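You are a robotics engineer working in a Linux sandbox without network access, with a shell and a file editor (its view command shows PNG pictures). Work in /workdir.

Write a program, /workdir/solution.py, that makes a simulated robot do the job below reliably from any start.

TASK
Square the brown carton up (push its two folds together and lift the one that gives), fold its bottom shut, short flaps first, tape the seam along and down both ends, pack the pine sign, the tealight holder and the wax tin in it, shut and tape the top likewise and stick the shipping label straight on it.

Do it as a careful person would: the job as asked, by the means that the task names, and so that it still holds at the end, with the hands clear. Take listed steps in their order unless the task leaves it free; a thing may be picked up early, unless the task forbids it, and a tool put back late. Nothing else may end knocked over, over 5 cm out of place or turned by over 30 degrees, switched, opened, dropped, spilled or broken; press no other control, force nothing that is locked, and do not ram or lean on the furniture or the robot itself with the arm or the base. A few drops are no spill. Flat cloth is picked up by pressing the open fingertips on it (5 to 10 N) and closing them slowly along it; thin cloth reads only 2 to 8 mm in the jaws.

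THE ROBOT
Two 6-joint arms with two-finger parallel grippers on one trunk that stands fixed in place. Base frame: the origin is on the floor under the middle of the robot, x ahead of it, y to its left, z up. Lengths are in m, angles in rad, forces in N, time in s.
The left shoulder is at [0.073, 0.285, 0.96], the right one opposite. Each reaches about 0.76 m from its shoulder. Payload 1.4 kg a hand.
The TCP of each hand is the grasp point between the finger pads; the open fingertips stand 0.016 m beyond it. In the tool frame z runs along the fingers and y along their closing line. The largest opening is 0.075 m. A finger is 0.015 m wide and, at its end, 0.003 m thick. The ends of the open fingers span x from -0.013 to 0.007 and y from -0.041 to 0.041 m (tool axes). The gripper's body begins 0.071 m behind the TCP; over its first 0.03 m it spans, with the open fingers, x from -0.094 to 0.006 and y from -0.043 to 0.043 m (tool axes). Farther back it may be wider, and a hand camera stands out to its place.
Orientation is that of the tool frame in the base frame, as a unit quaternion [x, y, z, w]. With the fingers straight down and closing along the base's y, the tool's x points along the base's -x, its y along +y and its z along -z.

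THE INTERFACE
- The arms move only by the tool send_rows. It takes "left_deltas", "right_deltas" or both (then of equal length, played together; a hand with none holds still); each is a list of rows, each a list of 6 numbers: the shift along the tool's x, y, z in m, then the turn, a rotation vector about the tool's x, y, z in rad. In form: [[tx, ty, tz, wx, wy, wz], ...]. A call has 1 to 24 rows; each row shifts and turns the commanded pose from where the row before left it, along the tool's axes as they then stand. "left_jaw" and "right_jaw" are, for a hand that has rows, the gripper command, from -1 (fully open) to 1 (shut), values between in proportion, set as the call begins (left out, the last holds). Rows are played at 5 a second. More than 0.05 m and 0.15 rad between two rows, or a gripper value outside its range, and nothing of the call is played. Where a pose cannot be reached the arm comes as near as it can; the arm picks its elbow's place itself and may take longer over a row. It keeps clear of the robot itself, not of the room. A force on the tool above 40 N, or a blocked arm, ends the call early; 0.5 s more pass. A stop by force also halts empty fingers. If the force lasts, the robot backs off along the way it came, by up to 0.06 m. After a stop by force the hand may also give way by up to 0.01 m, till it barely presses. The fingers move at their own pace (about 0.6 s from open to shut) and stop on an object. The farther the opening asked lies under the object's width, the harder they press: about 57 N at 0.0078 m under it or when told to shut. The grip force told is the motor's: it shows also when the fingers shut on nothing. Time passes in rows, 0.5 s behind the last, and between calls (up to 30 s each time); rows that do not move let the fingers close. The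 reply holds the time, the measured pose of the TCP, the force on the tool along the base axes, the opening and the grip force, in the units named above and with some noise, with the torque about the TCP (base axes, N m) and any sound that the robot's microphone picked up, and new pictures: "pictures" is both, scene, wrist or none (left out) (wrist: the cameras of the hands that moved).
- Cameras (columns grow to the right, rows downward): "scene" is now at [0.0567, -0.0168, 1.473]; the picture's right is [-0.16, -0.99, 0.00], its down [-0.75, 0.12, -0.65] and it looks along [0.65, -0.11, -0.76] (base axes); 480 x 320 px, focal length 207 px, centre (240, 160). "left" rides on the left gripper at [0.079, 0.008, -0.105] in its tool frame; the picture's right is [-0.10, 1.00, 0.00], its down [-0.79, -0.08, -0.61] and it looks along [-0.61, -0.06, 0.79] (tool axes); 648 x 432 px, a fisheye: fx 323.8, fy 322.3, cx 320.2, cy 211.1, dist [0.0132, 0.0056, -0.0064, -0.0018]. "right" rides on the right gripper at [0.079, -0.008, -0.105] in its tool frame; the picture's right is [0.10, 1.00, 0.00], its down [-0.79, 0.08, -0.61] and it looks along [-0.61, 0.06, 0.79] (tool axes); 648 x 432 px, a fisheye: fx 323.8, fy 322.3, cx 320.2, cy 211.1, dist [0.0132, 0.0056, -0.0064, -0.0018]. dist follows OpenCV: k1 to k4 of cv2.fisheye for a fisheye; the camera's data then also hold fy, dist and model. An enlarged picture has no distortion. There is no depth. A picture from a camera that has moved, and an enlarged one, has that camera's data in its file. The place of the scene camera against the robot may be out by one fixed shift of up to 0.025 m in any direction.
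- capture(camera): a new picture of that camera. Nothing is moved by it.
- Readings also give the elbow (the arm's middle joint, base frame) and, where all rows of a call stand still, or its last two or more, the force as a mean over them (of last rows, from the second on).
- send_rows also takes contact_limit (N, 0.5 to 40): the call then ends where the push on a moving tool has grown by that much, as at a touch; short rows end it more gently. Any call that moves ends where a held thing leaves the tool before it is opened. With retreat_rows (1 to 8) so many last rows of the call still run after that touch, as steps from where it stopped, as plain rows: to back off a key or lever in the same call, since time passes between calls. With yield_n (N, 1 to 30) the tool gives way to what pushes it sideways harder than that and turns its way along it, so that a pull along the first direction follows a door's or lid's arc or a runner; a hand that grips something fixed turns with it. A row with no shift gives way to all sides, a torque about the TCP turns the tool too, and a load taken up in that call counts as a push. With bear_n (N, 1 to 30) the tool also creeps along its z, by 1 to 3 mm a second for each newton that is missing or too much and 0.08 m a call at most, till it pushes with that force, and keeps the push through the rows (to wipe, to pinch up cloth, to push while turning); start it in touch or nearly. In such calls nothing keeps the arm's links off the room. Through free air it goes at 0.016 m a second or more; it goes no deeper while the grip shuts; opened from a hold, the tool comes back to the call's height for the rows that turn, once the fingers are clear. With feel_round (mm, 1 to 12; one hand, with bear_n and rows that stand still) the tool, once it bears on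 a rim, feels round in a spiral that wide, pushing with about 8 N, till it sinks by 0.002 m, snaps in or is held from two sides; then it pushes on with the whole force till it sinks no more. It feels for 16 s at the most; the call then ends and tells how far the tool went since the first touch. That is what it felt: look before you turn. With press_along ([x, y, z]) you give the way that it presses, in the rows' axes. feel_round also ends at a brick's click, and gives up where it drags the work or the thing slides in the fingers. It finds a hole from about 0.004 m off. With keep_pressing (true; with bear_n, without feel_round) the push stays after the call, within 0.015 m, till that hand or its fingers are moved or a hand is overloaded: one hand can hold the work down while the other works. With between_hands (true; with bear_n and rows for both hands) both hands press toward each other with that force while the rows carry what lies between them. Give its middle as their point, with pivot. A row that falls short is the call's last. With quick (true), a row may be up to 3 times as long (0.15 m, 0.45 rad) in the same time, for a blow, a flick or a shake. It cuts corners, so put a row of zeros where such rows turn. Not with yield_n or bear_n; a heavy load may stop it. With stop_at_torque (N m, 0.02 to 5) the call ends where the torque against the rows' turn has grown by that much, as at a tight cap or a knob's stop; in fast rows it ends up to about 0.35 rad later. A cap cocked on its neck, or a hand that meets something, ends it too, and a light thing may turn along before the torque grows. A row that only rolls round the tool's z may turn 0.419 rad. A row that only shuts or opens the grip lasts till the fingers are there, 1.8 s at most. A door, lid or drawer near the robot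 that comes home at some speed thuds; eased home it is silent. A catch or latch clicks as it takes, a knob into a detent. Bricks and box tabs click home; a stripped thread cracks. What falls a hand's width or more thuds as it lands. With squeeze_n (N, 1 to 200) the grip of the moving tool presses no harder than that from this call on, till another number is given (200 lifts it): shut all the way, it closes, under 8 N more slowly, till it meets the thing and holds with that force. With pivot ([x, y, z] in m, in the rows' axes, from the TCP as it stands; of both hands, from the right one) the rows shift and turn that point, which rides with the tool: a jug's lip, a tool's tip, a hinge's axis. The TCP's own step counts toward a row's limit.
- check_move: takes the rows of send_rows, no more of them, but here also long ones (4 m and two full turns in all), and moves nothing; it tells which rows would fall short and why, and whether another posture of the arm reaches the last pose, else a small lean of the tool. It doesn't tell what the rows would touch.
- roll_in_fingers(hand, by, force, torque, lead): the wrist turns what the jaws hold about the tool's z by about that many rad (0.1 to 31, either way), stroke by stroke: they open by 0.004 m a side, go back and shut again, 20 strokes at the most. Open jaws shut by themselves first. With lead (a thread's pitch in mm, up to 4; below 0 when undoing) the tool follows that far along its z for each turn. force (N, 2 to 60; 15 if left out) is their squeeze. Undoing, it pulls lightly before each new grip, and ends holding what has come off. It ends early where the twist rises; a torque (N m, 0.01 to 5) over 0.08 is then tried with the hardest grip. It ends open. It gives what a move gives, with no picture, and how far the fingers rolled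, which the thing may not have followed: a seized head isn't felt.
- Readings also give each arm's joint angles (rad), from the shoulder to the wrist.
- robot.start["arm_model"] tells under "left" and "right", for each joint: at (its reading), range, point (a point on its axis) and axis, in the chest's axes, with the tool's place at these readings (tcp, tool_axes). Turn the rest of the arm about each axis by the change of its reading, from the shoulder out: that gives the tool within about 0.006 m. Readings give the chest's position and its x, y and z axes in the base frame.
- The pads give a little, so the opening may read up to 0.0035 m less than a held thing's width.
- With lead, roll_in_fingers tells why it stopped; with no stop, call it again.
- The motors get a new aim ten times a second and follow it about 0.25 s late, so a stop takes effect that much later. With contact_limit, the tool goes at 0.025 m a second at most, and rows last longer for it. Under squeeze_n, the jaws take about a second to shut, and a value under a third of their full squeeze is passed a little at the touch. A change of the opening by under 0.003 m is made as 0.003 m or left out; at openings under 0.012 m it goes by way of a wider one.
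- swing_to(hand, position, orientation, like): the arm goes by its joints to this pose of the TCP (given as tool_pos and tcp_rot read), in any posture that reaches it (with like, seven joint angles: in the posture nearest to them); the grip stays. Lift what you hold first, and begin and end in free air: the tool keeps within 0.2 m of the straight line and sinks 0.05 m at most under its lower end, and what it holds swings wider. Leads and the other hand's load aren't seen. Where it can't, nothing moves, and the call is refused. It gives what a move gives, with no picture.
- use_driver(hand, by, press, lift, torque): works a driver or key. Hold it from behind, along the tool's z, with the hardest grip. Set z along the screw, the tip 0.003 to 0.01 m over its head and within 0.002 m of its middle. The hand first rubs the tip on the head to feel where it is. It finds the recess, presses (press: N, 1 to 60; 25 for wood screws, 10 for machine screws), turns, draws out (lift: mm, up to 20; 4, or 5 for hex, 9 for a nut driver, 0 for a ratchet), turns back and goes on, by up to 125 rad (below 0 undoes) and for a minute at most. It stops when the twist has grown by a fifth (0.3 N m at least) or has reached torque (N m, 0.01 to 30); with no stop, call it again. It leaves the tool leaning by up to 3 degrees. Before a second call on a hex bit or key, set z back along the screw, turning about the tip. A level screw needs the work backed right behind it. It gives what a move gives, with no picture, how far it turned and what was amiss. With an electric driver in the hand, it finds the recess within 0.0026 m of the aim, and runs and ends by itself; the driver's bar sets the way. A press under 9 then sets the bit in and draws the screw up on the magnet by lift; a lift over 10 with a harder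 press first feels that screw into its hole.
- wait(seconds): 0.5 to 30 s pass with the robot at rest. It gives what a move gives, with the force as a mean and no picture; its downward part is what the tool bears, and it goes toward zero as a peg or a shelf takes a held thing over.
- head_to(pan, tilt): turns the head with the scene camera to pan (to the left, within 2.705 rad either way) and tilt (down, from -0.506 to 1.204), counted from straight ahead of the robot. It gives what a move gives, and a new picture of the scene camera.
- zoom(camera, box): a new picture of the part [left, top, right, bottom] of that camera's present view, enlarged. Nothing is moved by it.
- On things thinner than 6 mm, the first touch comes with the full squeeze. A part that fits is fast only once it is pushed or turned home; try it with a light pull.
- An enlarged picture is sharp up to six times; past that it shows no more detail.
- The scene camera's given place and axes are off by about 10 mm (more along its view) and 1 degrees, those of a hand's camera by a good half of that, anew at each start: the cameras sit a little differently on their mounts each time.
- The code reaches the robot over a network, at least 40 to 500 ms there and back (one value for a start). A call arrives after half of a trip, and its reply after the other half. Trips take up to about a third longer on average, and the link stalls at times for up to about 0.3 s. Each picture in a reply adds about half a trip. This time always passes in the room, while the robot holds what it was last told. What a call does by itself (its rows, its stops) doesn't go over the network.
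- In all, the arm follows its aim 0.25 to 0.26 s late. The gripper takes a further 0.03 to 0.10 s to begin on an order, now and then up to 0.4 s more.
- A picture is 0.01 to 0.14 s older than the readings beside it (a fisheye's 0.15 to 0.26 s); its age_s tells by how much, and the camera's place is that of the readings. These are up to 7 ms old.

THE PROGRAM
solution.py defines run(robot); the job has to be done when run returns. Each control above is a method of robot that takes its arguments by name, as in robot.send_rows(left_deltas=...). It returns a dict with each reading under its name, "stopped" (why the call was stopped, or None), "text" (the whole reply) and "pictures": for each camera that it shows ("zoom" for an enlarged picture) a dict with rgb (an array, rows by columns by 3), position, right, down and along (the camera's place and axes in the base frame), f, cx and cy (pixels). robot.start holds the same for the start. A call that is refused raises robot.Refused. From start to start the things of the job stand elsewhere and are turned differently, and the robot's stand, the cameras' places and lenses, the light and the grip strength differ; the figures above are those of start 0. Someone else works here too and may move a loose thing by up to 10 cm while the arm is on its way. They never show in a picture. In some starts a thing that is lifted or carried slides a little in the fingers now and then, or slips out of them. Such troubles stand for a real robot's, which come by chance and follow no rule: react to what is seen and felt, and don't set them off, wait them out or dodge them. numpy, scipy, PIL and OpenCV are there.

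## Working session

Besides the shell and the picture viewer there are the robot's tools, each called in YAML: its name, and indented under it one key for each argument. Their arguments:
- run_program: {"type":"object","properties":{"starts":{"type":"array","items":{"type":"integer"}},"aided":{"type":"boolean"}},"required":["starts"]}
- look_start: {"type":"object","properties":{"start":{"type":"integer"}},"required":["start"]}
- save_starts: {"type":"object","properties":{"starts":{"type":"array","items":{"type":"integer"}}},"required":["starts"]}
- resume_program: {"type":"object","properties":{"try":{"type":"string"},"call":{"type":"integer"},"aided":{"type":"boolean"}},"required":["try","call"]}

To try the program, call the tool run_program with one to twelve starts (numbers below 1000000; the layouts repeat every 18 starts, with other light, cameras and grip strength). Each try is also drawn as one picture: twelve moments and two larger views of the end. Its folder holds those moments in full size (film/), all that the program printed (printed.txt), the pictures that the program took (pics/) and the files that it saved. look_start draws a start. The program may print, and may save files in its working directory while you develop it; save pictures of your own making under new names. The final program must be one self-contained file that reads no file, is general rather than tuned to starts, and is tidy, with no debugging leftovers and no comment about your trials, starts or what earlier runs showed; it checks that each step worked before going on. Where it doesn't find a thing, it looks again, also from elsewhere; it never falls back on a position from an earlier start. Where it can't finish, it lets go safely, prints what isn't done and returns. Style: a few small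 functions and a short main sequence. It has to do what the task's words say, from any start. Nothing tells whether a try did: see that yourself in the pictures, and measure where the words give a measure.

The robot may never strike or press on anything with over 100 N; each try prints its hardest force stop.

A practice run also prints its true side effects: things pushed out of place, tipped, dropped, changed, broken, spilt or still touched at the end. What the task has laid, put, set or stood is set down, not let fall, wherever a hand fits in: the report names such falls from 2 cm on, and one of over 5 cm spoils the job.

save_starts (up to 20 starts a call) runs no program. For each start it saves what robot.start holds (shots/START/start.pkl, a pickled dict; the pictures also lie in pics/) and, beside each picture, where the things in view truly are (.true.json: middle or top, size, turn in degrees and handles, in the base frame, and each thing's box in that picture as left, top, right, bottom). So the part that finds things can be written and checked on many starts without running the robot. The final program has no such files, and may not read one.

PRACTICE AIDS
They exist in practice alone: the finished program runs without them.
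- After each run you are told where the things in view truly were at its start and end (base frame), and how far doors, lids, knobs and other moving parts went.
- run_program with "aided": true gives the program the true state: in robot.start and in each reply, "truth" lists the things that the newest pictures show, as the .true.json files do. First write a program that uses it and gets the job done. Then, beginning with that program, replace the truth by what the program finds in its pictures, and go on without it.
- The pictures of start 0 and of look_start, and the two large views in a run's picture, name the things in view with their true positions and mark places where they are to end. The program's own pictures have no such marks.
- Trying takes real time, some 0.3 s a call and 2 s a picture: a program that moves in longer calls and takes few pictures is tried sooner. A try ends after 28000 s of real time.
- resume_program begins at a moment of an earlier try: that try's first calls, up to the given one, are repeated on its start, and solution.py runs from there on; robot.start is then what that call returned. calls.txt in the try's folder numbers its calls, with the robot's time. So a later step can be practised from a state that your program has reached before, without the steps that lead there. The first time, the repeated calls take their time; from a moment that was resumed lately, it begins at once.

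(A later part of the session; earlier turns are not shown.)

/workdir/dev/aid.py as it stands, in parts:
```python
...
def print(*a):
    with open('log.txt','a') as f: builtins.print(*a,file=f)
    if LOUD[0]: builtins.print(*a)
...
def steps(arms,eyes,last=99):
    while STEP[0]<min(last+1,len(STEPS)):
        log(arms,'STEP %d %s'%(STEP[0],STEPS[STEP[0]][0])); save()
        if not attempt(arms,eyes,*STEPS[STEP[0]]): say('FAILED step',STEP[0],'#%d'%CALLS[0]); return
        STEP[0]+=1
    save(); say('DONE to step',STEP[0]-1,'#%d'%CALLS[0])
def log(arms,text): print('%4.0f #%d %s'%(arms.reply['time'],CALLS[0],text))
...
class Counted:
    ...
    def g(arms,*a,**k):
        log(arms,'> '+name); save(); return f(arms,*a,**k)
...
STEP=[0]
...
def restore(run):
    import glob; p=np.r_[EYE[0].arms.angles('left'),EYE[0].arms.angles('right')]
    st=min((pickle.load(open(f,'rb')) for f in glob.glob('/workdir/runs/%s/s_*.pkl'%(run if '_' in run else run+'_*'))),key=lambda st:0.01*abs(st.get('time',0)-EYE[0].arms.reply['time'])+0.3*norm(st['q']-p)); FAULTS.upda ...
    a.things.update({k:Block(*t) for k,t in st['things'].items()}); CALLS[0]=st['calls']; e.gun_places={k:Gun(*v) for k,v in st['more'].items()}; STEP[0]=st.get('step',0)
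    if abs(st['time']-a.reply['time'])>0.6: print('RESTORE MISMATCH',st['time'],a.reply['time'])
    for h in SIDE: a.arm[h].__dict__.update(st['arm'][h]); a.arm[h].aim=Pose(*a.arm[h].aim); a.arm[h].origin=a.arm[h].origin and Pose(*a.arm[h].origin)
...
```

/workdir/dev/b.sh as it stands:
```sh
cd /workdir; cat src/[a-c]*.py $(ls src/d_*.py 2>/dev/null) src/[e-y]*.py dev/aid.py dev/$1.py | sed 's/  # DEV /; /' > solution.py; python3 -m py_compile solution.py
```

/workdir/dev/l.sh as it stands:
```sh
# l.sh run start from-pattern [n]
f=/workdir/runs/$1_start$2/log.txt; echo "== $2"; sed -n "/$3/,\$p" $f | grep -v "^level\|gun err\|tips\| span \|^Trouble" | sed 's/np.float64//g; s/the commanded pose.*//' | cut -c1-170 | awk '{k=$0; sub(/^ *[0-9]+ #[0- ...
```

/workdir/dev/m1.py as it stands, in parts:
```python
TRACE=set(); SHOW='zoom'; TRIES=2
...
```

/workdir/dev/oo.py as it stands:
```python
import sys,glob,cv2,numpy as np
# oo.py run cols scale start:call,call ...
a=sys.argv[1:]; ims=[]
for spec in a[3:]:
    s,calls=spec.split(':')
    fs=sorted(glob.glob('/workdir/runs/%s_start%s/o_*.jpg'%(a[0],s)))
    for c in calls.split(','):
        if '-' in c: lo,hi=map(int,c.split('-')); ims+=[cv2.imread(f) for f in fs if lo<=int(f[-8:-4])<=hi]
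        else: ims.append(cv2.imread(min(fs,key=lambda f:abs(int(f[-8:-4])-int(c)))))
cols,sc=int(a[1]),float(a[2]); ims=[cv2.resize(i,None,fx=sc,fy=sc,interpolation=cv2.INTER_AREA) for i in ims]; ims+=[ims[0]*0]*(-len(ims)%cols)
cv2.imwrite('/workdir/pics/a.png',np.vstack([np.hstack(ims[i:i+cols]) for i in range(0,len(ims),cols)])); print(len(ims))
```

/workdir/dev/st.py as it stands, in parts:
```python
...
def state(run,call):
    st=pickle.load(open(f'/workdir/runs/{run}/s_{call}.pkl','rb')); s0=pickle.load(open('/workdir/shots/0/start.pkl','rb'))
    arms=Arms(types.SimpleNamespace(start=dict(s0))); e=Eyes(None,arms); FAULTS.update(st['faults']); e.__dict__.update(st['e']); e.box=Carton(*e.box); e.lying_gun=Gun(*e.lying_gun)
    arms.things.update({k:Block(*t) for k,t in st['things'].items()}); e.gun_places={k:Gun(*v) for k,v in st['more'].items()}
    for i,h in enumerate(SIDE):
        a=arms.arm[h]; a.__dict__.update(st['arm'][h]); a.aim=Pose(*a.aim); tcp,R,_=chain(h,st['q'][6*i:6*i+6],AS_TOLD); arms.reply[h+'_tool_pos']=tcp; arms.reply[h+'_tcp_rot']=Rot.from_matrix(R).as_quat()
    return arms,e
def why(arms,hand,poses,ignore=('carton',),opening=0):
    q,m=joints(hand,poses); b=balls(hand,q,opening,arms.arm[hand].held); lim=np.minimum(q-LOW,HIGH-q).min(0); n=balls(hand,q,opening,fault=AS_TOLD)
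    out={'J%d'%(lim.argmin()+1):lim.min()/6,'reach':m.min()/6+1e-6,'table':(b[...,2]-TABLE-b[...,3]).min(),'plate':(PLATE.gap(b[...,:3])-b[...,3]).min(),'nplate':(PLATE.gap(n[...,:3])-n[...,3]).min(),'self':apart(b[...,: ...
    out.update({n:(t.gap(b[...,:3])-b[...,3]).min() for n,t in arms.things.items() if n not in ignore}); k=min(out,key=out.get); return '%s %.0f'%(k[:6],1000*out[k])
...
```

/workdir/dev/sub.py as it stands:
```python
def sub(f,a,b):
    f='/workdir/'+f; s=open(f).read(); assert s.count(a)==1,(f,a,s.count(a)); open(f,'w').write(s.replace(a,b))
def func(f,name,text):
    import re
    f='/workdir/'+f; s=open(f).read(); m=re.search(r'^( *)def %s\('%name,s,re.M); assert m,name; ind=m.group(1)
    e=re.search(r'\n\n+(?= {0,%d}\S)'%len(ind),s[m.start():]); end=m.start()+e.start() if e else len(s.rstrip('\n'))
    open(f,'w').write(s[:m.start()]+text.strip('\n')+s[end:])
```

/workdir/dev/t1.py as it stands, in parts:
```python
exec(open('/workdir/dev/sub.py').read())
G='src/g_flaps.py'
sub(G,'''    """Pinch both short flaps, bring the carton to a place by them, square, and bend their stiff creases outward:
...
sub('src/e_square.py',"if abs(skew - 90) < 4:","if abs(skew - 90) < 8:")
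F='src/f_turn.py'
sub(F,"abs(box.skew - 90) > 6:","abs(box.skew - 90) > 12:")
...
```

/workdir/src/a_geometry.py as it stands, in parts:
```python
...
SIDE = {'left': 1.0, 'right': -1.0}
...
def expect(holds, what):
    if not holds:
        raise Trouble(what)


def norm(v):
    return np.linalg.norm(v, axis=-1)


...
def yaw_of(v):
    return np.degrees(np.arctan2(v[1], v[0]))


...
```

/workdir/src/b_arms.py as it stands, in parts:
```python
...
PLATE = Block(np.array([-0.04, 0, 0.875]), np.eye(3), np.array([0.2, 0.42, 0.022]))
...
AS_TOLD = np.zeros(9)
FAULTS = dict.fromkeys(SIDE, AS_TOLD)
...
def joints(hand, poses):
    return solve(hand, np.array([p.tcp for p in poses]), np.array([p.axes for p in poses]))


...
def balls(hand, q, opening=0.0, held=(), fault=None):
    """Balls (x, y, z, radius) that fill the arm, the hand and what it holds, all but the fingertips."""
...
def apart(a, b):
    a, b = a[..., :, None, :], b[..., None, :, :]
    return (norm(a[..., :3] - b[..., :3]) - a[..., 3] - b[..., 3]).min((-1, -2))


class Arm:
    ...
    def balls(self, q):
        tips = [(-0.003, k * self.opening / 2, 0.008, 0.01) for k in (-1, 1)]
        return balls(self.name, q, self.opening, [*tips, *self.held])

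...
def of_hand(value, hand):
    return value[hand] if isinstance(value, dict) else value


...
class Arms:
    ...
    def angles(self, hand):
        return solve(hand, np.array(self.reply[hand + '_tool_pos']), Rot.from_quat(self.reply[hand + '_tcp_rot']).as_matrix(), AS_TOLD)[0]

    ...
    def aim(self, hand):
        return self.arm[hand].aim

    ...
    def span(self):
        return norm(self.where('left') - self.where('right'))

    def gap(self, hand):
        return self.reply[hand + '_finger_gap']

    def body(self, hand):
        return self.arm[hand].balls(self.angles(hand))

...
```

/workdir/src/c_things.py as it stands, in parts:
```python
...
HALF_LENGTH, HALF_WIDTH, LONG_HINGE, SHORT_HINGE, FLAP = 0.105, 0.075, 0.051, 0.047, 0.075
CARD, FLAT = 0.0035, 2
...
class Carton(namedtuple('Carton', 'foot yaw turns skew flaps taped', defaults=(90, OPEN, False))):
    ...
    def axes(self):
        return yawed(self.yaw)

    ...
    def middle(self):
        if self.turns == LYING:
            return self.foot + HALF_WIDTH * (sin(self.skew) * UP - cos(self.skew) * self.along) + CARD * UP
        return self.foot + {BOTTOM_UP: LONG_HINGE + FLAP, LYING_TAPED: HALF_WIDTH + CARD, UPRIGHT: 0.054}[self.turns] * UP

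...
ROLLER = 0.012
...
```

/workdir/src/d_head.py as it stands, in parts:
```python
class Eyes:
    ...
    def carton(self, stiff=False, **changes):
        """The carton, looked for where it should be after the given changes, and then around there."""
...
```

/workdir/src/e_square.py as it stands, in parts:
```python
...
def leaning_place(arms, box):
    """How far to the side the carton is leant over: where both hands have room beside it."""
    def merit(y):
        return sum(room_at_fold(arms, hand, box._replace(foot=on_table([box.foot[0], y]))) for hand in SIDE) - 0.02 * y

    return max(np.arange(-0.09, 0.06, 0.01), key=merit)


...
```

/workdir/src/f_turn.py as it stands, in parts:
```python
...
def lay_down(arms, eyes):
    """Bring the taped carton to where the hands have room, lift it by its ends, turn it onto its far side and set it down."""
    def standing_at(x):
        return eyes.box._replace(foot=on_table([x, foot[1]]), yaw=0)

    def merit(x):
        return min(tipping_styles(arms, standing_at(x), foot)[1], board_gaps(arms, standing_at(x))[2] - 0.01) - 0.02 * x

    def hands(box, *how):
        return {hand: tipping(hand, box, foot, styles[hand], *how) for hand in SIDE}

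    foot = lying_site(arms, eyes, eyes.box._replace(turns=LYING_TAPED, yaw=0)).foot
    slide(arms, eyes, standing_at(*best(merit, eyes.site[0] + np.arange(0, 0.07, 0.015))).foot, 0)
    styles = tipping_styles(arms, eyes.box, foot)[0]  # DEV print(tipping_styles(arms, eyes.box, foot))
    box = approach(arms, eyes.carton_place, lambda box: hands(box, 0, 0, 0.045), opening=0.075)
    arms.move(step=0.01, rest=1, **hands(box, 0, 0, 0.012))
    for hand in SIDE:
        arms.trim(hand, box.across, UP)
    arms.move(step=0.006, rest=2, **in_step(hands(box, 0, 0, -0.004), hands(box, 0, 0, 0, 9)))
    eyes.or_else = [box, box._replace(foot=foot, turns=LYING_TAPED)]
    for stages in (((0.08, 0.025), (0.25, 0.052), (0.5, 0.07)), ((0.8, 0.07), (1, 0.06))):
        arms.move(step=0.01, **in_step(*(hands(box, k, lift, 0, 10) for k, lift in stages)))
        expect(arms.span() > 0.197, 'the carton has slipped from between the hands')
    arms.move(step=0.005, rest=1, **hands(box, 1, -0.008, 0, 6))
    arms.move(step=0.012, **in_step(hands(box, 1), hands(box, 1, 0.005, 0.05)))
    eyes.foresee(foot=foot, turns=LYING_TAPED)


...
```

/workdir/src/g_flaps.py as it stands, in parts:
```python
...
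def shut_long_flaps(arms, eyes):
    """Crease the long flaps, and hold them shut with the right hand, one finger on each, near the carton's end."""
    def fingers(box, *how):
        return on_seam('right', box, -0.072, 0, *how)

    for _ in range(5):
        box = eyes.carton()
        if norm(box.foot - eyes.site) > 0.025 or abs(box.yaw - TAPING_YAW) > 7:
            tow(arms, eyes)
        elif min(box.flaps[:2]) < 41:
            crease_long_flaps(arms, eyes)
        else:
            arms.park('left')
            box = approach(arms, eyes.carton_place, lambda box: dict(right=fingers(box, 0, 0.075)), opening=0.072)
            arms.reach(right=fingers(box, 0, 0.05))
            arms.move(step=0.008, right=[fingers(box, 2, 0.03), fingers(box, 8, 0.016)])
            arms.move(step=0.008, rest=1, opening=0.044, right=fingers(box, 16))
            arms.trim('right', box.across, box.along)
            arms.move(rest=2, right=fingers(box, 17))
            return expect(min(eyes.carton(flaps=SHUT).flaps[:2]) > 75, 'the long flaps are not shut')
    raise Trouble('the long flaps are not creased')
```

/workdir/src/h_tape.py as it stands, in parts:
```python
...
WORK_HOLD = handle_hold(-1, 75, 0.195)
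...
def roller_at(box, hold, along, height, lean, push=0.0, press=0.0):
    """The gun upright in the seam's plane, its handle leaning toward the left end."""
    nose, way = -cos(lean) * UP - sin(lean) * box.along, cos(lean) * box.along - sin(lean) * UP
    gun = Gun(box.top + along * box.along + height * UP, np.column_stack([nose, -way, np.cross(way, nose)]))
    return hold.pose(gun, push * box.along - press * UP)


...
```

```bash
cd /workdir && ls runs/155_start15 | head -30; sed -n 136,140p runs/155_start15/calls.txt | cut -c1-400; cat runs/155_start15/printed.txt | tail -20 | cut -c1-400; grep -h -A1 "> crease_long" runs/15[0-5]_*/log.txt | head -5; for f in runs/14[5-9]_*/log.txt runs/15[0-5]_*/log.txt; do awk -v f=$f '/> crease_long/{c=1; t=$1; next} c&&/BOX/&&$1>t+8{print f, $0; c=0}' $f; done | cut -c1-150
```

```text
calls.txt
data.pkl
film
film.png
log.txt
o_0008.jpg
o_0009.jpg
o_0013.jpg
o_0014.jpg
o_0104.jpg
o_0105.jpg
o_0106.jpg
o_0107.jpg
o_0108.jpg
o_0109.jpg
o_0110.jpg
o_0112.jpg
o_0123.jpg
o_0124.jpg
o_0125.jpg
o_0127.jpg
o_0136.jpg
o_0139.jpg
pics
printed.txt
s_108.pkl
s_109.pkl
s_123.pkl
s_124.pkl
s_138.pkl
136 309.2 s zoom
137 312.4 s send_rows
138 315.3 s send_rows
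139 315.8 s zoom
140 319.2 s head_to
#138 T square_up>push_folds>push>play: the arm was stopped: stopped in row 10 (left hand): the force on the tool passed its limit at 40 N (the readin
 Pose(arms.where(hand, TIP), arms.reading(hand)[1]) for hand in SIDE})
    ~~~~~~~~~^^^^^^^^^^^^^^^^^^^^^^^^^^^^^^^^^^^^^^^^^^^^^^^^^^^^^^^^^^^^^^^^^^^^^^^^^^^^^^^^^^^^^^^^^^^^^^^^^^^^^^^^^
  File "solution.py", line 2217, in move
    else: traced_move(s,name,*a,**k)
          ~~~~~~~~~~~^^^^^^^^^^^^^^^
  File "solution.py", line 2219, in traced_move
    _move(s,*a,**k)
    ~~~~~^^^^^^^^^^
  File "solution.py", line 293, in move
    jaws = {hand: of_hand(opening, hand) for hand in ways if opening is not None}
                  ~~~~~~~^^^^^^^^^^^^^^^
  File "solution.py", line 237, in of_hand
    return value[hand] if isinstance(value, dict) else value
           ~~~~~^^^^^^
KeyError: 'left'

 621 #369 > crease_long_flaps
 621 #370 BOX 1 (0.370 0.033) y-26 a87[-1  0 93 85] TRUE 1 (0.370 0.032) y-26 a87[-1 -1 94 93]
--
 438 #224 > crease_long_flaps
 453 #233 BOX 1 (0.345 -0.020) y-32 a87[51 48 93 89] TRUE 1 (0.344 -0.022) y-33 a88[48 49 92 97]
runs/149_start10/log.txt  460 #270 BOX 1 (0.372 0.025) y-32 a87[51 48 96 88] TRUE 1 (0.371 0.024) y-33 a88[48 49 93 95]
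runs/150_start10/log.txt  638 #380 BOX 1 (0.370 0.027) y-29 a88[51 47 95 87]
runs/150_start14/log.txt  453 #233 BOX 1 (0.345 -0.020) y-32 a87[51 48 93 89] TRUE 1 (0.344 -0.022) y-33 a88[48 49 92 97]
runs/150_start16/log.txt  474 #252 BOX 1 (0.334 0.024) y-29 a87[48 47 95 90]
runs/150_start3/log.txt  433 #233 BOX 1 (0.391 0.012) y-34 a90[49 47 95 85]
runs/150_start3/log.txt  873 #456 BOX 3 (0.388 0.020) y-28 a90[51 47 91 89]
runs/150_start4/log.txt  491 #239 BOX 1 (0.431 -0.035) y-30 a87[52 51 96 92] TRUE 1 (0.429 -0.027) y-30 a87[48 49 98 99]
runs/150_start7/log.txt  405 #229 BOX 1 (0.400 -0.037) y-28 a88[54 46 88 91] TRUE 1 (0.399 -0.031) y-29 a88[47 47 89 91]
runs/150_start9/log.txt  458 #241 BOX 1 (0.389 0.020) y-31 a87[53 48 94 86]
runs/150_start9/log.txt  902 #459 BOX 3 (0.386 0.022) y-27 a90[52 47 91 87] TRUE 3 (0.387 0.019) y-28 a88[48 48 93 96]
runs/155_start0/log.txt  410 #230 BOX 1 (0.322 0.035) y-44 a88[40 21 93 88] TRUE 1 (0.322 0.038) y-44 a89[39 22 93 97]
runs/155_start10/log.txt  456 #243 BOX 1 (0.372 0.020) y-29 a87[50 47 94 88] TRUE 1 (0.372 0.019) y-30 a88[48 48 94 96]
runs/155_start14/log.txt  454 #232 BOX 1 (0.356 -0.019) y-29 a89[51 48 93 89] TRUE 1 (0.355 -0.021) y-29 a89[48 48 92 98]
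runs/155_start16/log.txt  476 #246 BOX 1 (0.331 0.023) y-31 a88[48 48 95 88]
runs/155_start16/log.txt  967 #482 BOX 3 (0.326 0.028) y-24 a90[ 2 -2 96 87] TRUE 3 (0.325 0.030) y-25 a87[ 0 -1 90 95] Q 0.92 0.13 0.80
runs/155_start4/log.txt  474 #227 BOX 1 (0.435 -0.030) y-30 a87[52 48 94 89] TRUE 1 (0.433 -0.023) y-31 a87[49 48 93 94]
runs/155_start4/log.txt  954 #446 BOX 3 (0.445 -0.025) y-32 a90[55 48 94 88] TRUE 3 (0.445 -0.018) y-33 a87[48 48 94 93]
runs/155_start6/log.txt  490 #232 BOX 1 (0.397 0.030) y-31 a90[56 48 93 91] TRUE 1 (0.395 0.027) y-31 a91[48 49 92 98]
runs/155_start6/log.txt  970 #447 BOX 3 (0.405 0.022) y-28 a90[52 48 96 92]
runs/155_start7/log.txt  413 #233 BOX 1 (0.398 -0.038) y-29 a86[55 46 93 89] TRUE 1 (0.396 -0.033) y-29 a87[47 47 93 94]
```

```bash
cd /workdir && python3 dev/oo.py 155 3 1 15:127,136,139 && cat > /tmp/t.py <<'E'
exec(open('/workdir/dev/st.py').read())
arms,e=state('155_start15',138)
print(e.site,e.box, {k:(t.middle.round(3),round(yaw_of(t.axes[:,0]))) for k,t in arms.things.items()})
for h in SIDE:
    print(h,arms.aim(h).point,arms.angles(h).round(2),why(arms,h,[arms.aim(h)]))
    b=arms.body(h); g=PLATE.gap(b[:,:3])-b[:,3]; print(g.argmin(),g.min(), apart(b[:2],b[11:]))
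print(leaning_place(arms,e.box), np.degrees(FAULTS['left'][:6]),FAULTS['left'][6:])
E
python3 /tmp/t.py; grep -n "#13[0-9]" runs/155_start15/log.txt
```

```text
3
[ 0.34 -0.02  0.74] Carton(foot=array([ 0.314, -0.013,  0.74 ]), yaw=np.float64(-4.170958840242827), turns=0, skew=np.float64(52.14578131485803), flaps=(np.float64(0.0), np.float64(0.0), np.float64(0.0), np.float64(0.0)), taped=False) {'black board': (array([0.367, 0.27 , 0.747]), 1), 'red board': (array([ 0.349, -0.505,  0.747]), 0), 'carton': (array([ 0.31 , -0.059,  0.803]), -4), 'feeder': (array([0.449, 0.343, 0.792]), 1), 'leaflet': (array([ 0.647, -0.147,  0.822]), -3), 'pine sign': (array([ 0.348, -0.435,  0.764]), 1), 'tealight holder': (array([ 0.397, -0.556,  0.775]), -4), 'wax tin': (array([ 0.298, -0.555,  0.769]), 0), 'gun': (array([0.301, 0.37 , 0.784]), -70)}
left [0.315 0.073 0.75 ] [-0.56  0.47  2.28  0.09 -0.22 -0.57] nplate 18
20 0.02850311633719501 0.20577848603253918
right [ 0.283 -0.23   0.878] [-0.23 -0.01  2.41  0.69  0.74 -0.13] nplate 32
20 0.05012862132810208 0.08089812275984326
-0.09 [-1.221 -0.683  0.156 -1.002  3.156  0.006] [ 0.007 -0.002  0.008]
20: 297 #130 span 2 9 353.4 1.6 (-5 1 -2) (-5 -6 -4)
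21: 299 #131 span 9 12 352.1 1.3 (-5 1 -2) (-3 -6 -2)
22: 301 #132 span 11 17 348.1 4.0 (-5 3 -3) (-1 -7 -2)
23: 303 #133 span 13 20 346.2 2.0 (-4 4 -3) (-1 -8 -4)
24: 306 #134 span 28 19 336.7 9.4 (-4 4 -3) (1 -12 -12)
25: 309 #135 span 45 13 320.6 16.1 (-5 2 -4) (-1 -16 -14)
26: 309 #136 BOX 0 (0.314 -0.013) y-4 a52
28:#138 T square_up>push_folds>push>play: the arm was stopped: stopped in row 10 (left hand): the force on the tool passed its limit at 40 N (the readin
29: 315 #139 > let_go
```

View /workdir/pics/a.png

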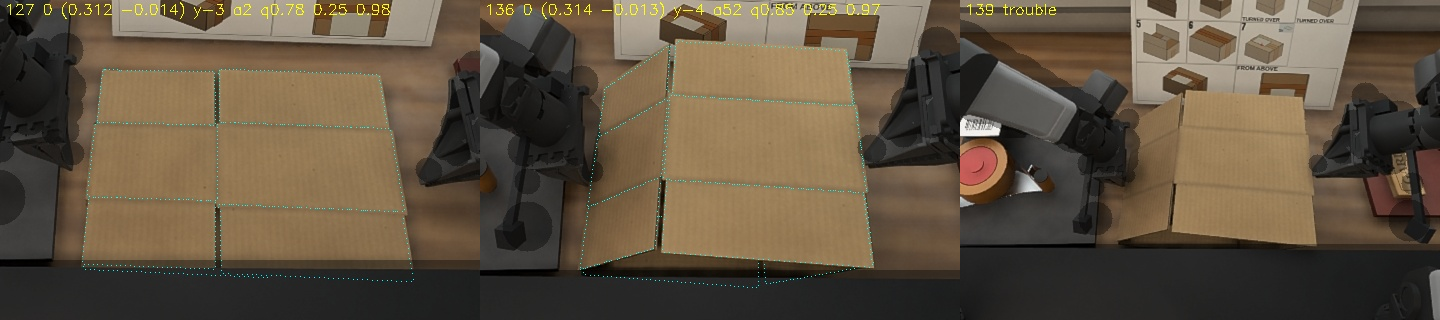

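```bash
cd /workdir && cat > /tmp/e.py <<'E'
exec(open('/workdir/dev/sub.py').read())
sub('src/b_arms.py',"""        jaws = {hand: of_hand(opening, hand) for hand in ways if opening is not None}
""","""        jaws = {hand: of_hand(opening, hand) for hand in ways if of_hand(opening, hand) is not None}
""")
sub('src/b_arms.py',"return value[hand] if isinstance","return value.get(hand) if isinstance")
sub('src/g_flaps.py',"""    for _ in range(5):
        box = eyes.carton()
        if norm(box.foot - eyes.site) > 0.025""","""    for _ in range(9):
        box = eyes.carton()
        if norm(box.foot - eyes.site) > 0.025""")
sub('src/f_turn.py',"""        expect(arms.span() > 0.197, 'the carton has slipped from between the hands')""","""        expect(arms.span() > 0.197, 'the carton has slipped from between the hands')  # DEV log(arms, 'span %.3f' % arms.span())""")
E
python3 /tmp/e.py; cat > dev/m3.py <<'E'
TRIES=2; TRACE={'push','lay_down'}; SHOW='zoom'; FORCES=True; SPLIT=1
def main(arms,eyes):
    restore('155')
    steps(arms,eyes,STEP[0])
E
sh dev/b.sh m3; cat > /tmp/t.py <<'E'
exec(open('/workdir/dev/st.py').read())
arms,e=state('155_start7',266); box=e.box
print(e.site,box.foot,box.yaw)
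for h in SIDE: print(h,np.degrees(FAULTS[h][:6]).round(1),FAULTS[h][6:])
hold=WORK_HOLD; end=HALF_LENGTH+CARD+ROLLER
qr=arms.angles('right')
for place in ((-0.06,0.05,15),(-end-0.025,0.05,8),(-end-0.025,0,7),(-end-0.025,-0.052,6),(-end,-0.05,6)):
    ql=joints('left',[roller_at(box,hold,*place)])[0][0]
    for name,f in (('true',None),('told',AS_TOLD)):
        a,b=balls('left',ql,0.02,fault=f),balls('right',qr,0,fault=f)
        d=norm(a[:,None,:3]-b[None,:,:3])-a[:,None,3]-b[None,:,3]; i,j=np.unravel_index(d.argmin(),d.shape)
        print(place,name,round(d.min(),3),i,j,end=' | ')
    print()
E
python3 /tmp/t.py
```

```text
[ 0.404 -0.03   0.74 ] [ 0.406 -0.033  0.74 ] -29.438411284432657
left [-0.2 -0.4 -0.1  4.2  0.6 -0.8] [ 0.023 -0.002  0.   ]
right [-1.  -0.4  0.1  5.3  0.9  0.2] [ 0.025  0.002 -0.002]
(-0.06, 0.05, 15) true 0.127 26 20 | (-0.06, 0.05, 15) told 0.132 29 20 | 
(-0.1455, 0.05, 8) true 0.056 26 4 | (-0.1455, 0.05, 8) told 0.049 26 4 | 
(-0.1455, 0, 7) true 0.053 24 2 | (-0.1455, 0, 7) told 0.051 24 2 | 
(-0.1455, -0.052, 6) true 0.06 24 2 | (-0.1455, -0.052, 6) told 0.056 24 2 | 
(-0.1205, -0.05, 6) true 0.076 29 20 | (-0.1205, -0.05, 6) told 0.07 29 20 | 
```

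resume_program:
  try: "155_start15"
  call: 123
  aided: true

```text
start 15: the program ran to its end; ended at 420 s after 82 calls; force stops 0; side effects: none; picture: runs/156_start15/film.png
truly, at the start (base frame, m): pine sign middle [0.346, -0.431, 0.764], turned 2.0 degrees; brown carton inside top [0.26, -0.012, 0.818], turned -92.0 degrees; tealight holder middle [0.395, -0.552, 0.775], turned -4.0 degrees; wax tin middle [0.297, -0.551, 0.769], turned 0.0 degrees; shipping label middle [0.419, 0.342, 0.83], turned -89.0 degrees; brown carton left wall middle [0.306, 0.016, 0.748], turned to 2.0 degrees (shut 90.0, open 0.0); brown carton left bottom flap middle [0.221, 0.019, 0.748], turned to 0.0 degrees (shut 90.0, open 0.0); brown carton front bottom flap middle [0.216, -0.01, 0.742], turned to 0.0 degrees (shut 90.0, open 0.0); brown carton left top flap middle [0.391, 0.013, 0.748], turned to 0.0 degrees (shut 90.0, open 0.0); brown carton front top flap middle [0.394, -0.017, 0.742], turned to 0.0 degrees (shut 90.0, open 0.0); brown carton back wall middle [0.299, -0.164, 0.751], turned to 178.0 degrees (shut 90.0, open 0.0); brown carton back bottom flap middle [0.211, -0.16, 0.751], turned to 0.0 degrees (shut 90.0, open 0.0); brown carton right wall middle [0.298, -0.194, 0.744], turned to 2.0 degrees (shut 90.0, open 0.0); brown carton back top flap middle [0.388, -0.167, 0.751], turned to 0.0 degrees (shut 90.0, open 0.0); brown carton right bottom flap middle [0.213, -0.191, 0.744], turned to -0.0 degrees (shut 90.0, open 0.0); red tape gun middle [0.351, 0.2, 0.784], turned 1.0 degrees
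truly, at the end (base frame, m): brown carton middle [0.322, -0.096, 0.742], turned -94.0 degrees; pine sign middle [0.346, -0.431, 0.764], turned 2.0 degrees; brown carton inside top [0.277, -0.093, 0.818], turned -94.0 degrees; tealight holder middle [0.395, -0.552, 0.775], turned -4.0 degrees; wax tin middle [0.297, -0.551, 0.769], turned 0.0 degrees; shipping label middle [0.42, 0.342, 0.83], turned -89.0 degrees; brown carton left wall middle [0.329, 0.006, 0.819], turned to 86.0 degrees (shut 90.0, open 0.0); brown carton left bottom flap middle [0.245, 0.012, 0.819], turned to -0.0 degrees (shut 90.0, open 0.0); brown carton left top flap middle [0.414, -0.001, 0.819], turned to 0.0 degrees (shut 90.0, open 0.0); brown carton right wall middle [0.313, -0.208, 0.818], turned to 86.0 degrees (shut 90.0, open 0.0); brown carton right bottom flap middle [0.229, -0.201, 0.818], turned to -0.0 degrees (shut 90.0, open 0.0); brown carton front bottom flap middle [0.233, -0.089, 0.742], turned to 0.9 degrees (shut 90.0, open 0.0); brown carton right top flap middle [0.398, -0.214, 0.818], turned to -0.0 degrees (shut 90.0, open 0.0); brown carton back wall middle [0.321, -0.106, 0.895], turned to 94.0 degrees (shut 90.0, open 0.0); brown carton front top flap middle [0.41, -0.103, 0.742], turned to 0.7 degrees (shut 90.0, open 0.0); brown carton back bottom flap middle [0.232, -0.099, 0.895], turned to 0.0 degrees (shut 90.0, open 0.0)
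truly, parts that move: brown carton left wall turns from 90 (shut) to 0 (open) degrees: 2 at the start, 2 to 135 on the way, 86 at the end; brown carton left bottom flap turns from 90 (shut) to 0 (open) degrees: 0 at the start, 0 to 0 on the way, -0 at the end; brown carton front bottom flap turns from 90 (shut) to 0 (open) degrees: 0 at the start, 0 to 1.3 on the way, 0.9 at the end; brown carton left top flap turns from 90 (shut) to 0 (open) degrees: 0 at the start, 0 to 0 on the way, 0 at the end; brown carton front top flap turns from 90 (shut) to 0 (open) degrees: 0 at the start, 0 to 0.7 on the way, 0.7 at the end; brown carton back wall turns from 90 (shut) to 0 (open) degrees: 178 at the start, 45 to 178 on the way, 94 at the end; brown carton back bottom flap turns from 90 (shut) to 0 (open) degrees: 0 at the start, 0 to 0 on the way, 0 at the end; brown carton right wall turns from 90 (shut) to 0 (open) degrees: 2 at the start, 2 to 135 on the way, 86 at the end
DONE to step 2 #204
```

resume_program:
  try: "155_start10"
  call: 313
  aided: true

```text
start 10: the program ran to its end; ended at 681 s after 57 calls; force stops 0; side effects: none; picture: runs/157_start10/film.png
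truly, at the start (base frame, m): pine sign middle [0.325, -0.369, 0.764], turned 123.0 degrees; brown carton inside top [0.357, 0.189, 0.818], turned -96.0 degrees; tealight holder middle [0.402, -0.265, 0.775], turned 117.0 degrees; wax tin middle [0.452, -0.349, 0.769], turned 121.0 degrees; shipping label middle [0.493, 0.548, 0.83], turned -93.0 degrees; brown carton left bottom flap middle [0.32, 0.223, 0.748], turned to 0.0 degrees (shut 90.0, open 0.0); brown carton left wall middle [0.405, 0.214, 0.748], turned to 2.0 degrees (shut 90.0, open 0.0); brown carton front bottom flap middle [0.313, 0.194, 0.742], turned to 0.0 degrees (shut 90.0, open 0.0); brown carton left top flap middle [0.489, 0.205, 0.748], turned to 0.0 degrees (shut 90.0, open 0.0); red tape gun middle [0.414, 0.412, 0.784], turned -3.0 degrees; brown carton front top flap middle [0.49, 0.175, 0.742], turned to 0.0 degrees (shut 90.0, open 0.0); brown carton back bottom flap middle [0.297, 0.045, 0.751], turned to 0.0 degrees (shut 90.0, open 0.0); brown carton back wall middle [0.386, 0.035, 0.751], turned to 178.0 degrees (shut 90.0, open 0.0); brown carton back top flap middle [0.474, 0.026, 0.751], turned to 0.0 degrees (shut 90.0, open 0.0); black work board middle [0.424, 0.48, 0.747], turned -93.0 degrees; carton leaflet middle [0.643, 0.098, 0.873], turned -90.0 degrees
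truly, at the end (base frame, m): brown carton middle [0.444, 0.032, 0.792], turned -91.0 degrees; pine sign middle [0.325, -0.369, 0.764], turned 123.0 degrees; brown carton inside top [0.367, 0.034, 0.748], turned -91.0 degrees; tealight holder middle [0.402, -0.265, 0.775], turned 117.0 degrees; wax tin middle [0.452, -0.349, 0.769], turned 121.0 degrees; shipping label middle [0.493, 0.548, 0.83], turned -93.0 degrees; brown carton front top flap middle [0.445, 0.032, 0.881], turned to -1.3 degrees (shut 90.0, open 0.0); brown carton left top flap middle [0.369, 0.137, 0.877], turned to 0.2 degrees (shut 90.0, open 0.0); brown carton back top flap middle [0.291, 0.029, 0.881], turned to 1.0 degrees (shut 90.0, open 0.0); brown carton right top flap middle [0.365, -0.076, 0.877], turned to 0.0 degrees (shut 90.0, open 0.0); brown carton left wall middle [0.369, 0.137, 0.792], turned to 87.4 degrees (shut 90.0, open 0.0); brown carton front bottom flap middle [0.406, 0.033, 0.742], turned to 90.3 degrees (shut 90.0, open 0.0); brown carton left bottom flap middle [0.37, 0.099, 0.746], turned to 90.6 degrees (shut 90.0, open 0.0); carton leaflet middle [0.646, 0.098, 0.873], turned -89.0 degrees; brown carton back wall middle [0.29, 0.029, 0.792], turned to 92.6 degrees (shut 90.0, open 0.0); brown carton right wall middle [0.365, -0.076, 0.792], turned to 87.4 degrees (shut 90.0, open 0.0)
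truly, parts that move: brown carton left bottom flap turns from 90 (shut) to 0 (open) degrees: 0 at the start, -44 to 172 on the way, 90.6 at the end; brown carton left wall turns from 90 (shut) to 0 (open) degrees: 2 at the start, 2 to 135 on the way, 87.4 at the end; brown carton front bottom flap turns from 90 (shut) to 0 (open) degrees: 0 at the start, -1.4 to 90.4 on the way, 90.3 at the end; brown carton left top flap turns from 90 (shut) to 0 (open) degrees: 0 at the start, 0 to 0.3 on the way, 0.2 at the end; brown carton front top flap turns from 90 (shut) to 0 (open) degrees: 0 at the start, -1.9 to 4.3 on the way, -1.3 at the end; brown carton back bottom flap turns from 90 (shut) to 0 (open) degrees: 0 at the start, -6.6 to 90.5 on the way, 90.1 at the end; brown carton back wall turns from 90 (shut) to 0 (open) degrees: 178 at the start, 45 to 178 on the way, 92.6 at the end; brown carton back top flap turns from 90 (shut) to 0 (open) degrees: 0 at the start, 0 to 3.5 on the way, 1 at the end
#343 T turn_to>lay_down: the carton has slipped from between the hands
DONE to step 7 #369
```

```bash
cd /workdir && sh dev/l.sh 156 15 "span 45" 30;  grep -v "^level" runs/156_start15/log.txt | sed -n '/a52\|a5[0-9]/,$p' | head -16 | cut -c1-170; sed -n '/lay_down/,$p' runs/157_start10/log.txt | cut -c1-170 | head -40
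```

```text
== 15
 318 #148 BOX 0 (0.321 -0.016) y-5 a42 TRUE 0 (0.313 -0.015) y-4 a42
 322 #150  .push L(2 3 -3)F(1 8 3) R(-1 -4 -7)F(4 -11 8) T 0 (0.315 -0.017) y-5 a59 fb1
 327 #152  .push L(-12 27 -19)F(-5 5 2) R(3 -14 -3)F(-4 6 -1) T 0 (0.316 -0.099) y-6 a17
 327 #153 BOX 0 (0.311 -0.109) y-8 a35 TRUE 0 (0.316 -0.099) y-6 a17 Q 0.73 0.11 0.94
 327 #154 BOX 0 (0.321 -0.100) y-6 a19
 332 #156  .push L(-11 28 -11)F(-1 1 -4) R(4 -13 -1)F(6 -3 -1) T 0 (0.316 -0.099) y-6 a17
 335 #158  .push L(-2 20 -8)F(5 -5 -3) R(3 -9 1)F(4 -5 0) T 0 (0.316 -0.099) y-6 a17
 338 #160  .push L(-4 14 -11)F(1 -1 4) R(1 -6 2)F(6 -5 1) T 0 (0.316 -0.099) y-6 a17
 341 #162  .push L(-1 12 -11)F(1 0 4) R(1 -4 2)F(6 -4 0) T 0 (0.316 -0.099) y-6 a17
 344 #164  .push L(-1 10 -10)F(1 -1 4) R(1 -1 3)F(1 -3 3) T 0 (0.316 -0.099) y-6 a17
 350 #166  .push L(0 7 -11)F(2 0 5) R(1 0 4)F(0 -2 4) T 0 (0.316 -0.099) y-6 a17
 356 #168 BOX 0 (0.338 -0.122) y3 a58 TRUE 0 (0.316 -0.099) y-6 a17 Q 1.00 0.02 0.81
 356 #169 BOX 0 (0.318 -0.100) y-7 a22 TRUE 0 (0.316 -0.099) y-6 a17
 356 #169 > push_folds
 356 #170 BOX 0 (0.317 -0.099) y-7 a22 TRUE 0 (0.316 -0.099) y-6 a17
 365 #172 BOX 0 (0.317 -0.100) y-7 a22 TRUE 0 (0.316 -0.099) y-6 a17
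 368 #174  .push L(2 0 -12)F(-2 4 11) R(0 -1 0)F(1 -1 4) T 0 (0.316 -0.098) y-6 a17
 370 #176  .push L(2 1 -1)F(0 2 -2) R(0 -1 0)F(0 -1 4) T 0 (0.316 -0.098) y-6 a17
 373 #178  .push L(-1 -4 -1)F(-6 7 3) R(0 4 2)F(4 -6 -2) T 0 (0.317 -0.095) y-6 a16
 375 #180  .push L(-1 -3 -1)F(-6 11 5) R(1 3 2)F(3 -11 -1) T 0 (0.317 -0.095) y-6 a16
 378 #182  .push L(-1 0 -2)F(6 4 2) R(1 -1 2)F(-5 -5 2) T 0 (0.317 -0.095) y-6 a17
 382 #184  .push L(-1 1 -3)F(8 10 1) R(-1 6 -1)F(2 -16 7) T 0 (0.317 -0.096) y-6 a38
 382 #185 BOX 0 (0.320 -0.099) y-6 a41 TRUE 0 (0.317 -0.096) y-6 a38
 386 #187  .push L(0 0 -4)F(8 7 1) R(1 14 -3)F(0 -14 10) T 0 (0.317 -0.096) y-6 a53
 389 #189  .push L(0 -1 -3)F(5 6 2) R(1 15 -4)F(3 -13 11) T 0 (0.316 -0.096) y-6 a55
 389 #190 BOX 0 (0.320 -0.099) y-6 a56
 392 #192  .push L(1 0 0)F(7 4 -2) R(1 11 -3)F(2 -11 10) T 0 (0.316 -0.097) y-6 a65
 395 #194  .push L(1 -1 -1)F(5 2 0) R(5 -7 1)F(-1 -3 -3) T 0 (0.317 -0.103) y-7 a84
 398 #196  .push L(4 3 0)F(1 -1 3) R(5 -2 3)F(-5 -5 -1) T 0 (0.314 -0.103) y-5 a94
 401 #198  .push L(3 1 -1)F(1 0 3) R(2 -1 4)F(-6 -7 0) T 0 (0.317 -0.101) y-4 a107
 322 #150  .push L(2 3 -3)F(1 8 3) R(-1 -4 -7)F(4 -11 8) T 0 (0.315 -0.017) y-5 a59 fb1
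 327 #152  .push L(-12 27 -19)F(-5 5 2) R(3 -14 -3)F(-4 6 -1) T 0 (0.316 -0.099) y-6 a17
 327 #153 BOX 0 (0.311 -0.109) y-8 a35 TRUE 0 (0.316 -0.099) y-6 a17 Q 0.73 0.11 0.94
 327 #154 BOX 0 (0.321 -0.100) y-6 a19
 332 #156  .push L(-11 28 -11)F(-1 1 -4) R(4 -13 -1)F(6 -3 -1) T 0 (0.316 -0.099) y-6 a17
 335 #158  .push L(-2 20 -8)F(5 -5 -3) R(3 -9 1)F(4 -5 0) T 0 (0.316 -0.099) y-6 a17
 338 #160  .push L(-4 14 -11)F(1 -1 4) R(1 -6 2)F(6 -5 1) T 0 (0.316 -0.099) y-6 a17
 341 #162  .push L(-1 12 -11)F(1 0 4) R(1 -4 2)F(6 -4 0) T 0 (0.316 -0.099) y-6 a17
 344 #164  .push L(-1 10 -10)F(1 -1 4) R(1 -1 3)F(1 -3 3) T 0 (0.316 -0.099) y-6 a17
 350 #166  .push L(0 7 -11)F(2 0 5) R(1 0 4)F(0 -2 4) T 0 (0.316 -0.099) y-6 a17
 356 #168 BOX 0 (0.338 -0.122) y3 a58 TRUE 0 (0.316 -0.099) y-6 a17 Q 1.00 0.02 0.81
 356 #169 BOX 0 (0.318 -0.100) y-7 a22 TRUE 0 (0.316 -0.099) y-6 a17
 356 #169 > push_folds
 356 #170 BOX 0 (0.317 -0.099) y-7 a22 TRUE 0 (0.316 -0.099) y-6 a17
 365 #172 BOX 0 (0.317 -0.100) y-7 a22 TRUE 0 (0.316 -0.099) y-6 a17
 368 #174  .push L(2 0 -12)F(-2 4 11) R(0 -1 0)F(1 -1 4) T 0 (0.316 -0.098) y-6 a17
 600 #314 > lay_down
 600 #315 > shift
{'left': (38, 70, -90), 'right': (30, 70, 90)} [0.012, 0.012]
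 606 #318 BOX 1 (0.381 0.024) y-30 a90[90 90 90 90] TRUE 1 (0.379 0.021) y-30 a87[90 90 94 96]
 616 #324 BOX 1 (0.379 0.035) y2 a90[90 90 90 90] TRUE 1 (0.378 0.031) y2 a87[90 90 94 95]
({'left': (26, 35, -90), 'right': (26, 35, 90)}, 0.012)
 616 #325 BOX 1 (0.379 0.035) y2 a90[90 90 90 90] TRUE 1 (0.378 0.031) y2 a87[90 90 94 95]
 621 #327 BOX 1 (0.379 0.035) y2 a90[90 90 90 90] TRUE 1 (0.378 0.031) y2 a87[90 90 94 95]
 623 #329  .lay_d L(-1 1 -1)F(0 4 4) R(-3 -1 -2)F(-3 -5 4) T 1 (0.378 0.031) y2 a87[90 90 94 95]
 624 #331  .lay_d L(-2 -4 1)F(0 6 5) R(-4 2 0)F(-4 -6 4) T 1 (0.383 0.033) y2 a87[90 90 94 95]
 626 #333  .lay_d L(0 2 -2)F(4 4 -7) R(-2 -2 -2)F(5 -4 -6) T 1 (0.381 0.032) y2 a87[90 90 94 95]
 628 #335  .lay_d L(-3 2 -4)F(0 5 -7) R(-7 -3 -4)F(0 -6 -6) T 1 (0.390 0.032) y2 a87[90 90 94 95] OFF 6 1 0.021
 629 #337  .lay_d L(-9 1 -7)F(-7 5 -2) R(-6 -4 -5)F(-6 -9 -2) T 2 (0.363 0.035) y1 a88 OFF -2 4 0.045
 631 #339  .lay_d L(-6 2 -4)F(-8 4 -1) R(-3 -3 0)F(-7 -8 -2) T 2 (0.395 0.032) y2 a87 OFF -10 4 0.056
 631 #339 span 0.211
 633 #341  .lay_d L(-4 4 -6)F(-10 4 -3) R(2 -3 1)F(-10 -6 -3) T 2 (0.424 0.032) y1 a87 OFF -9 5 0.051
 634 #343  .lay_d L(1 26 -20)F(-11 -3 -1) R(7 -24 -16)F(-8 0 0) T 2 (0.459 0.035) y5 a88
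Trouble turning the carton upright: the carton has slipped from between the hands
#343 T turn_to>lay_down: the carton has slipped from between the hands
 634 #344 > let_go
     #345 REACH left [0.45  0.137 1.002] [ 0.   0.8  1.1  1.6 -1.2  0.1] [-0.03]
 644 #352 BOX 2 (0.460 0.039) y5 a90 ?
 644 #354 > stand_up
((0.035, 40), np.float64(0.01206628688688601))
 659 #360 BOX 2 (0.460 0.039) y5 a90 TRUE 2 (0.459 0.035) y5 a88
 677 #369 BOX 3 (0.367 0.032) y1 a90[ 3 -1  0 -1] TRUE 3 (0.367 0.030) y-1 a87[ 1 -1  0  0]
DONE to step 7 #369
```

```bash
cd /workdir && python3 dev/oo.py 157 3 1 10:333,335,337,339,341,343; cat dev/lo.py
```

```text
6
exec(open('/workdir/dev/off.py').read())
import json,types
def layout(i):
    st=pickle.load(open(f'/workdir/shots/{i}/start.pkl','rb')); arms=Arms(types.SimpleNamespace(start=st)); e=Eyes(None,arms)
    try:
        d=pickle.load(open(f'/workdir/dev/lay{i}.pkl','rb'))
    except FileNotFoundError:
        th={}
        for c in ('scene','left','right'):
            for t in json.load(open(f'/workdir/shots/{i}/pics/000_{c}.true.json'))['things']: th.setdefault(t['name'],t)
        v=View(st['pictures']['scene'],np.zeros(6),None,e.hidden()); t=th['brown carton inside']; yaw=t['yaw']+90; c=on_table(np.array(t['top'])+0.045*yawed(yaw)[:,0]); box=Carton(c,yaw,0,2)
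        T=arms.things
        def seen(name,size,col,near,swing,add):
            if name in th: return {'centre':th[name]['centre'],'yaw':th[name]['yaw']}
            x=fit(v,slab(size,TABLE),col,[*v.peak(col,BOARD,0.22,near,(0.28,0.32))[:2],0],0.08,swing); print('(seen',name,x.round(2),')'); return {'centre':x,'yaw':x[2]-add}
        b=seen('black work board',BLACK_BOARD,'black',(0.5,0.38),30,90); r=seen('red work board',RED_BOARD,'maroon',(0.45,-0.4),90,0)
        T['black board']=board=standing([*b['centre'][:2],b['yaw']+90],BLACK_BOARD,TABLE); T['red board']=standing([*r['centre'][:2],r['yaw']],RED_BOARD,TABLE)
        T['feeder']=Block(board.middle + board.axes @ [0.083, 0.072, 0.045], board.axes, np.array([0.069, 0.06, 0.0375]))
        T['leaflet']=leaflet(fit(v, leaflet_shape, 'grey', [box.middle[0] + 0.2, box.middle[1], 0], 0.13, 5))
        stand=gun_stand(arms); T['gun']=stand.block()
        d=dict(things={k:tuple(t) for k,t in T.items()},edge=table_edge(v,box.middle),box=tuple(box),stand=tuple(stand),th=th); pickle.dump(d,open(f'/workdir/dev/lay{i}.pkl','wb'))
    arms.things.update({k:Block(*t) for k,t in d['things'].items()}); e.table_edge=d['edge']; e.box=Carton(*d['box']); e.site=choose_site(arms,e.box); e.stand=Gun(*d['stand']); e.th=d['th']
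    r=arms.things['red board']
    for n,(u,v) in {'pine sign':(0,0),'tealight holder':(0,0),'wax tin':(0,0)}.items():
        if n in e.th: arms.things[n]=true_block(e.th[n])
    return arms,e
def why(arms,hand,poses,ignore=('carton',),opening=0):
    q,m=joints(hand,poses); b=balls(hand,q,opening,arms.arm[hand].held); lim=np.minimum(q-LOW,HIGH-q).min(0)
    out={'J%d'%(lim.argmin()+1):lim.min()/6,'reach':m.min()/6+1e-6,'table':(b[...,2]-TABLE-b[...,3]).min(),'plate':(PLATE.gap(b[...,:3])-b[...,3]).min(),'self':apart(b[...,:2,:],b[...,11:,:]).min()}
    out.update({n:(t.gap(b[...,:3])-b[...,3]).min() for n,t in arms.things.items() if n not in ignore}); k=min(out,key=out.get); return '%s %.0f'%(k[:5],1000*out[k])
```

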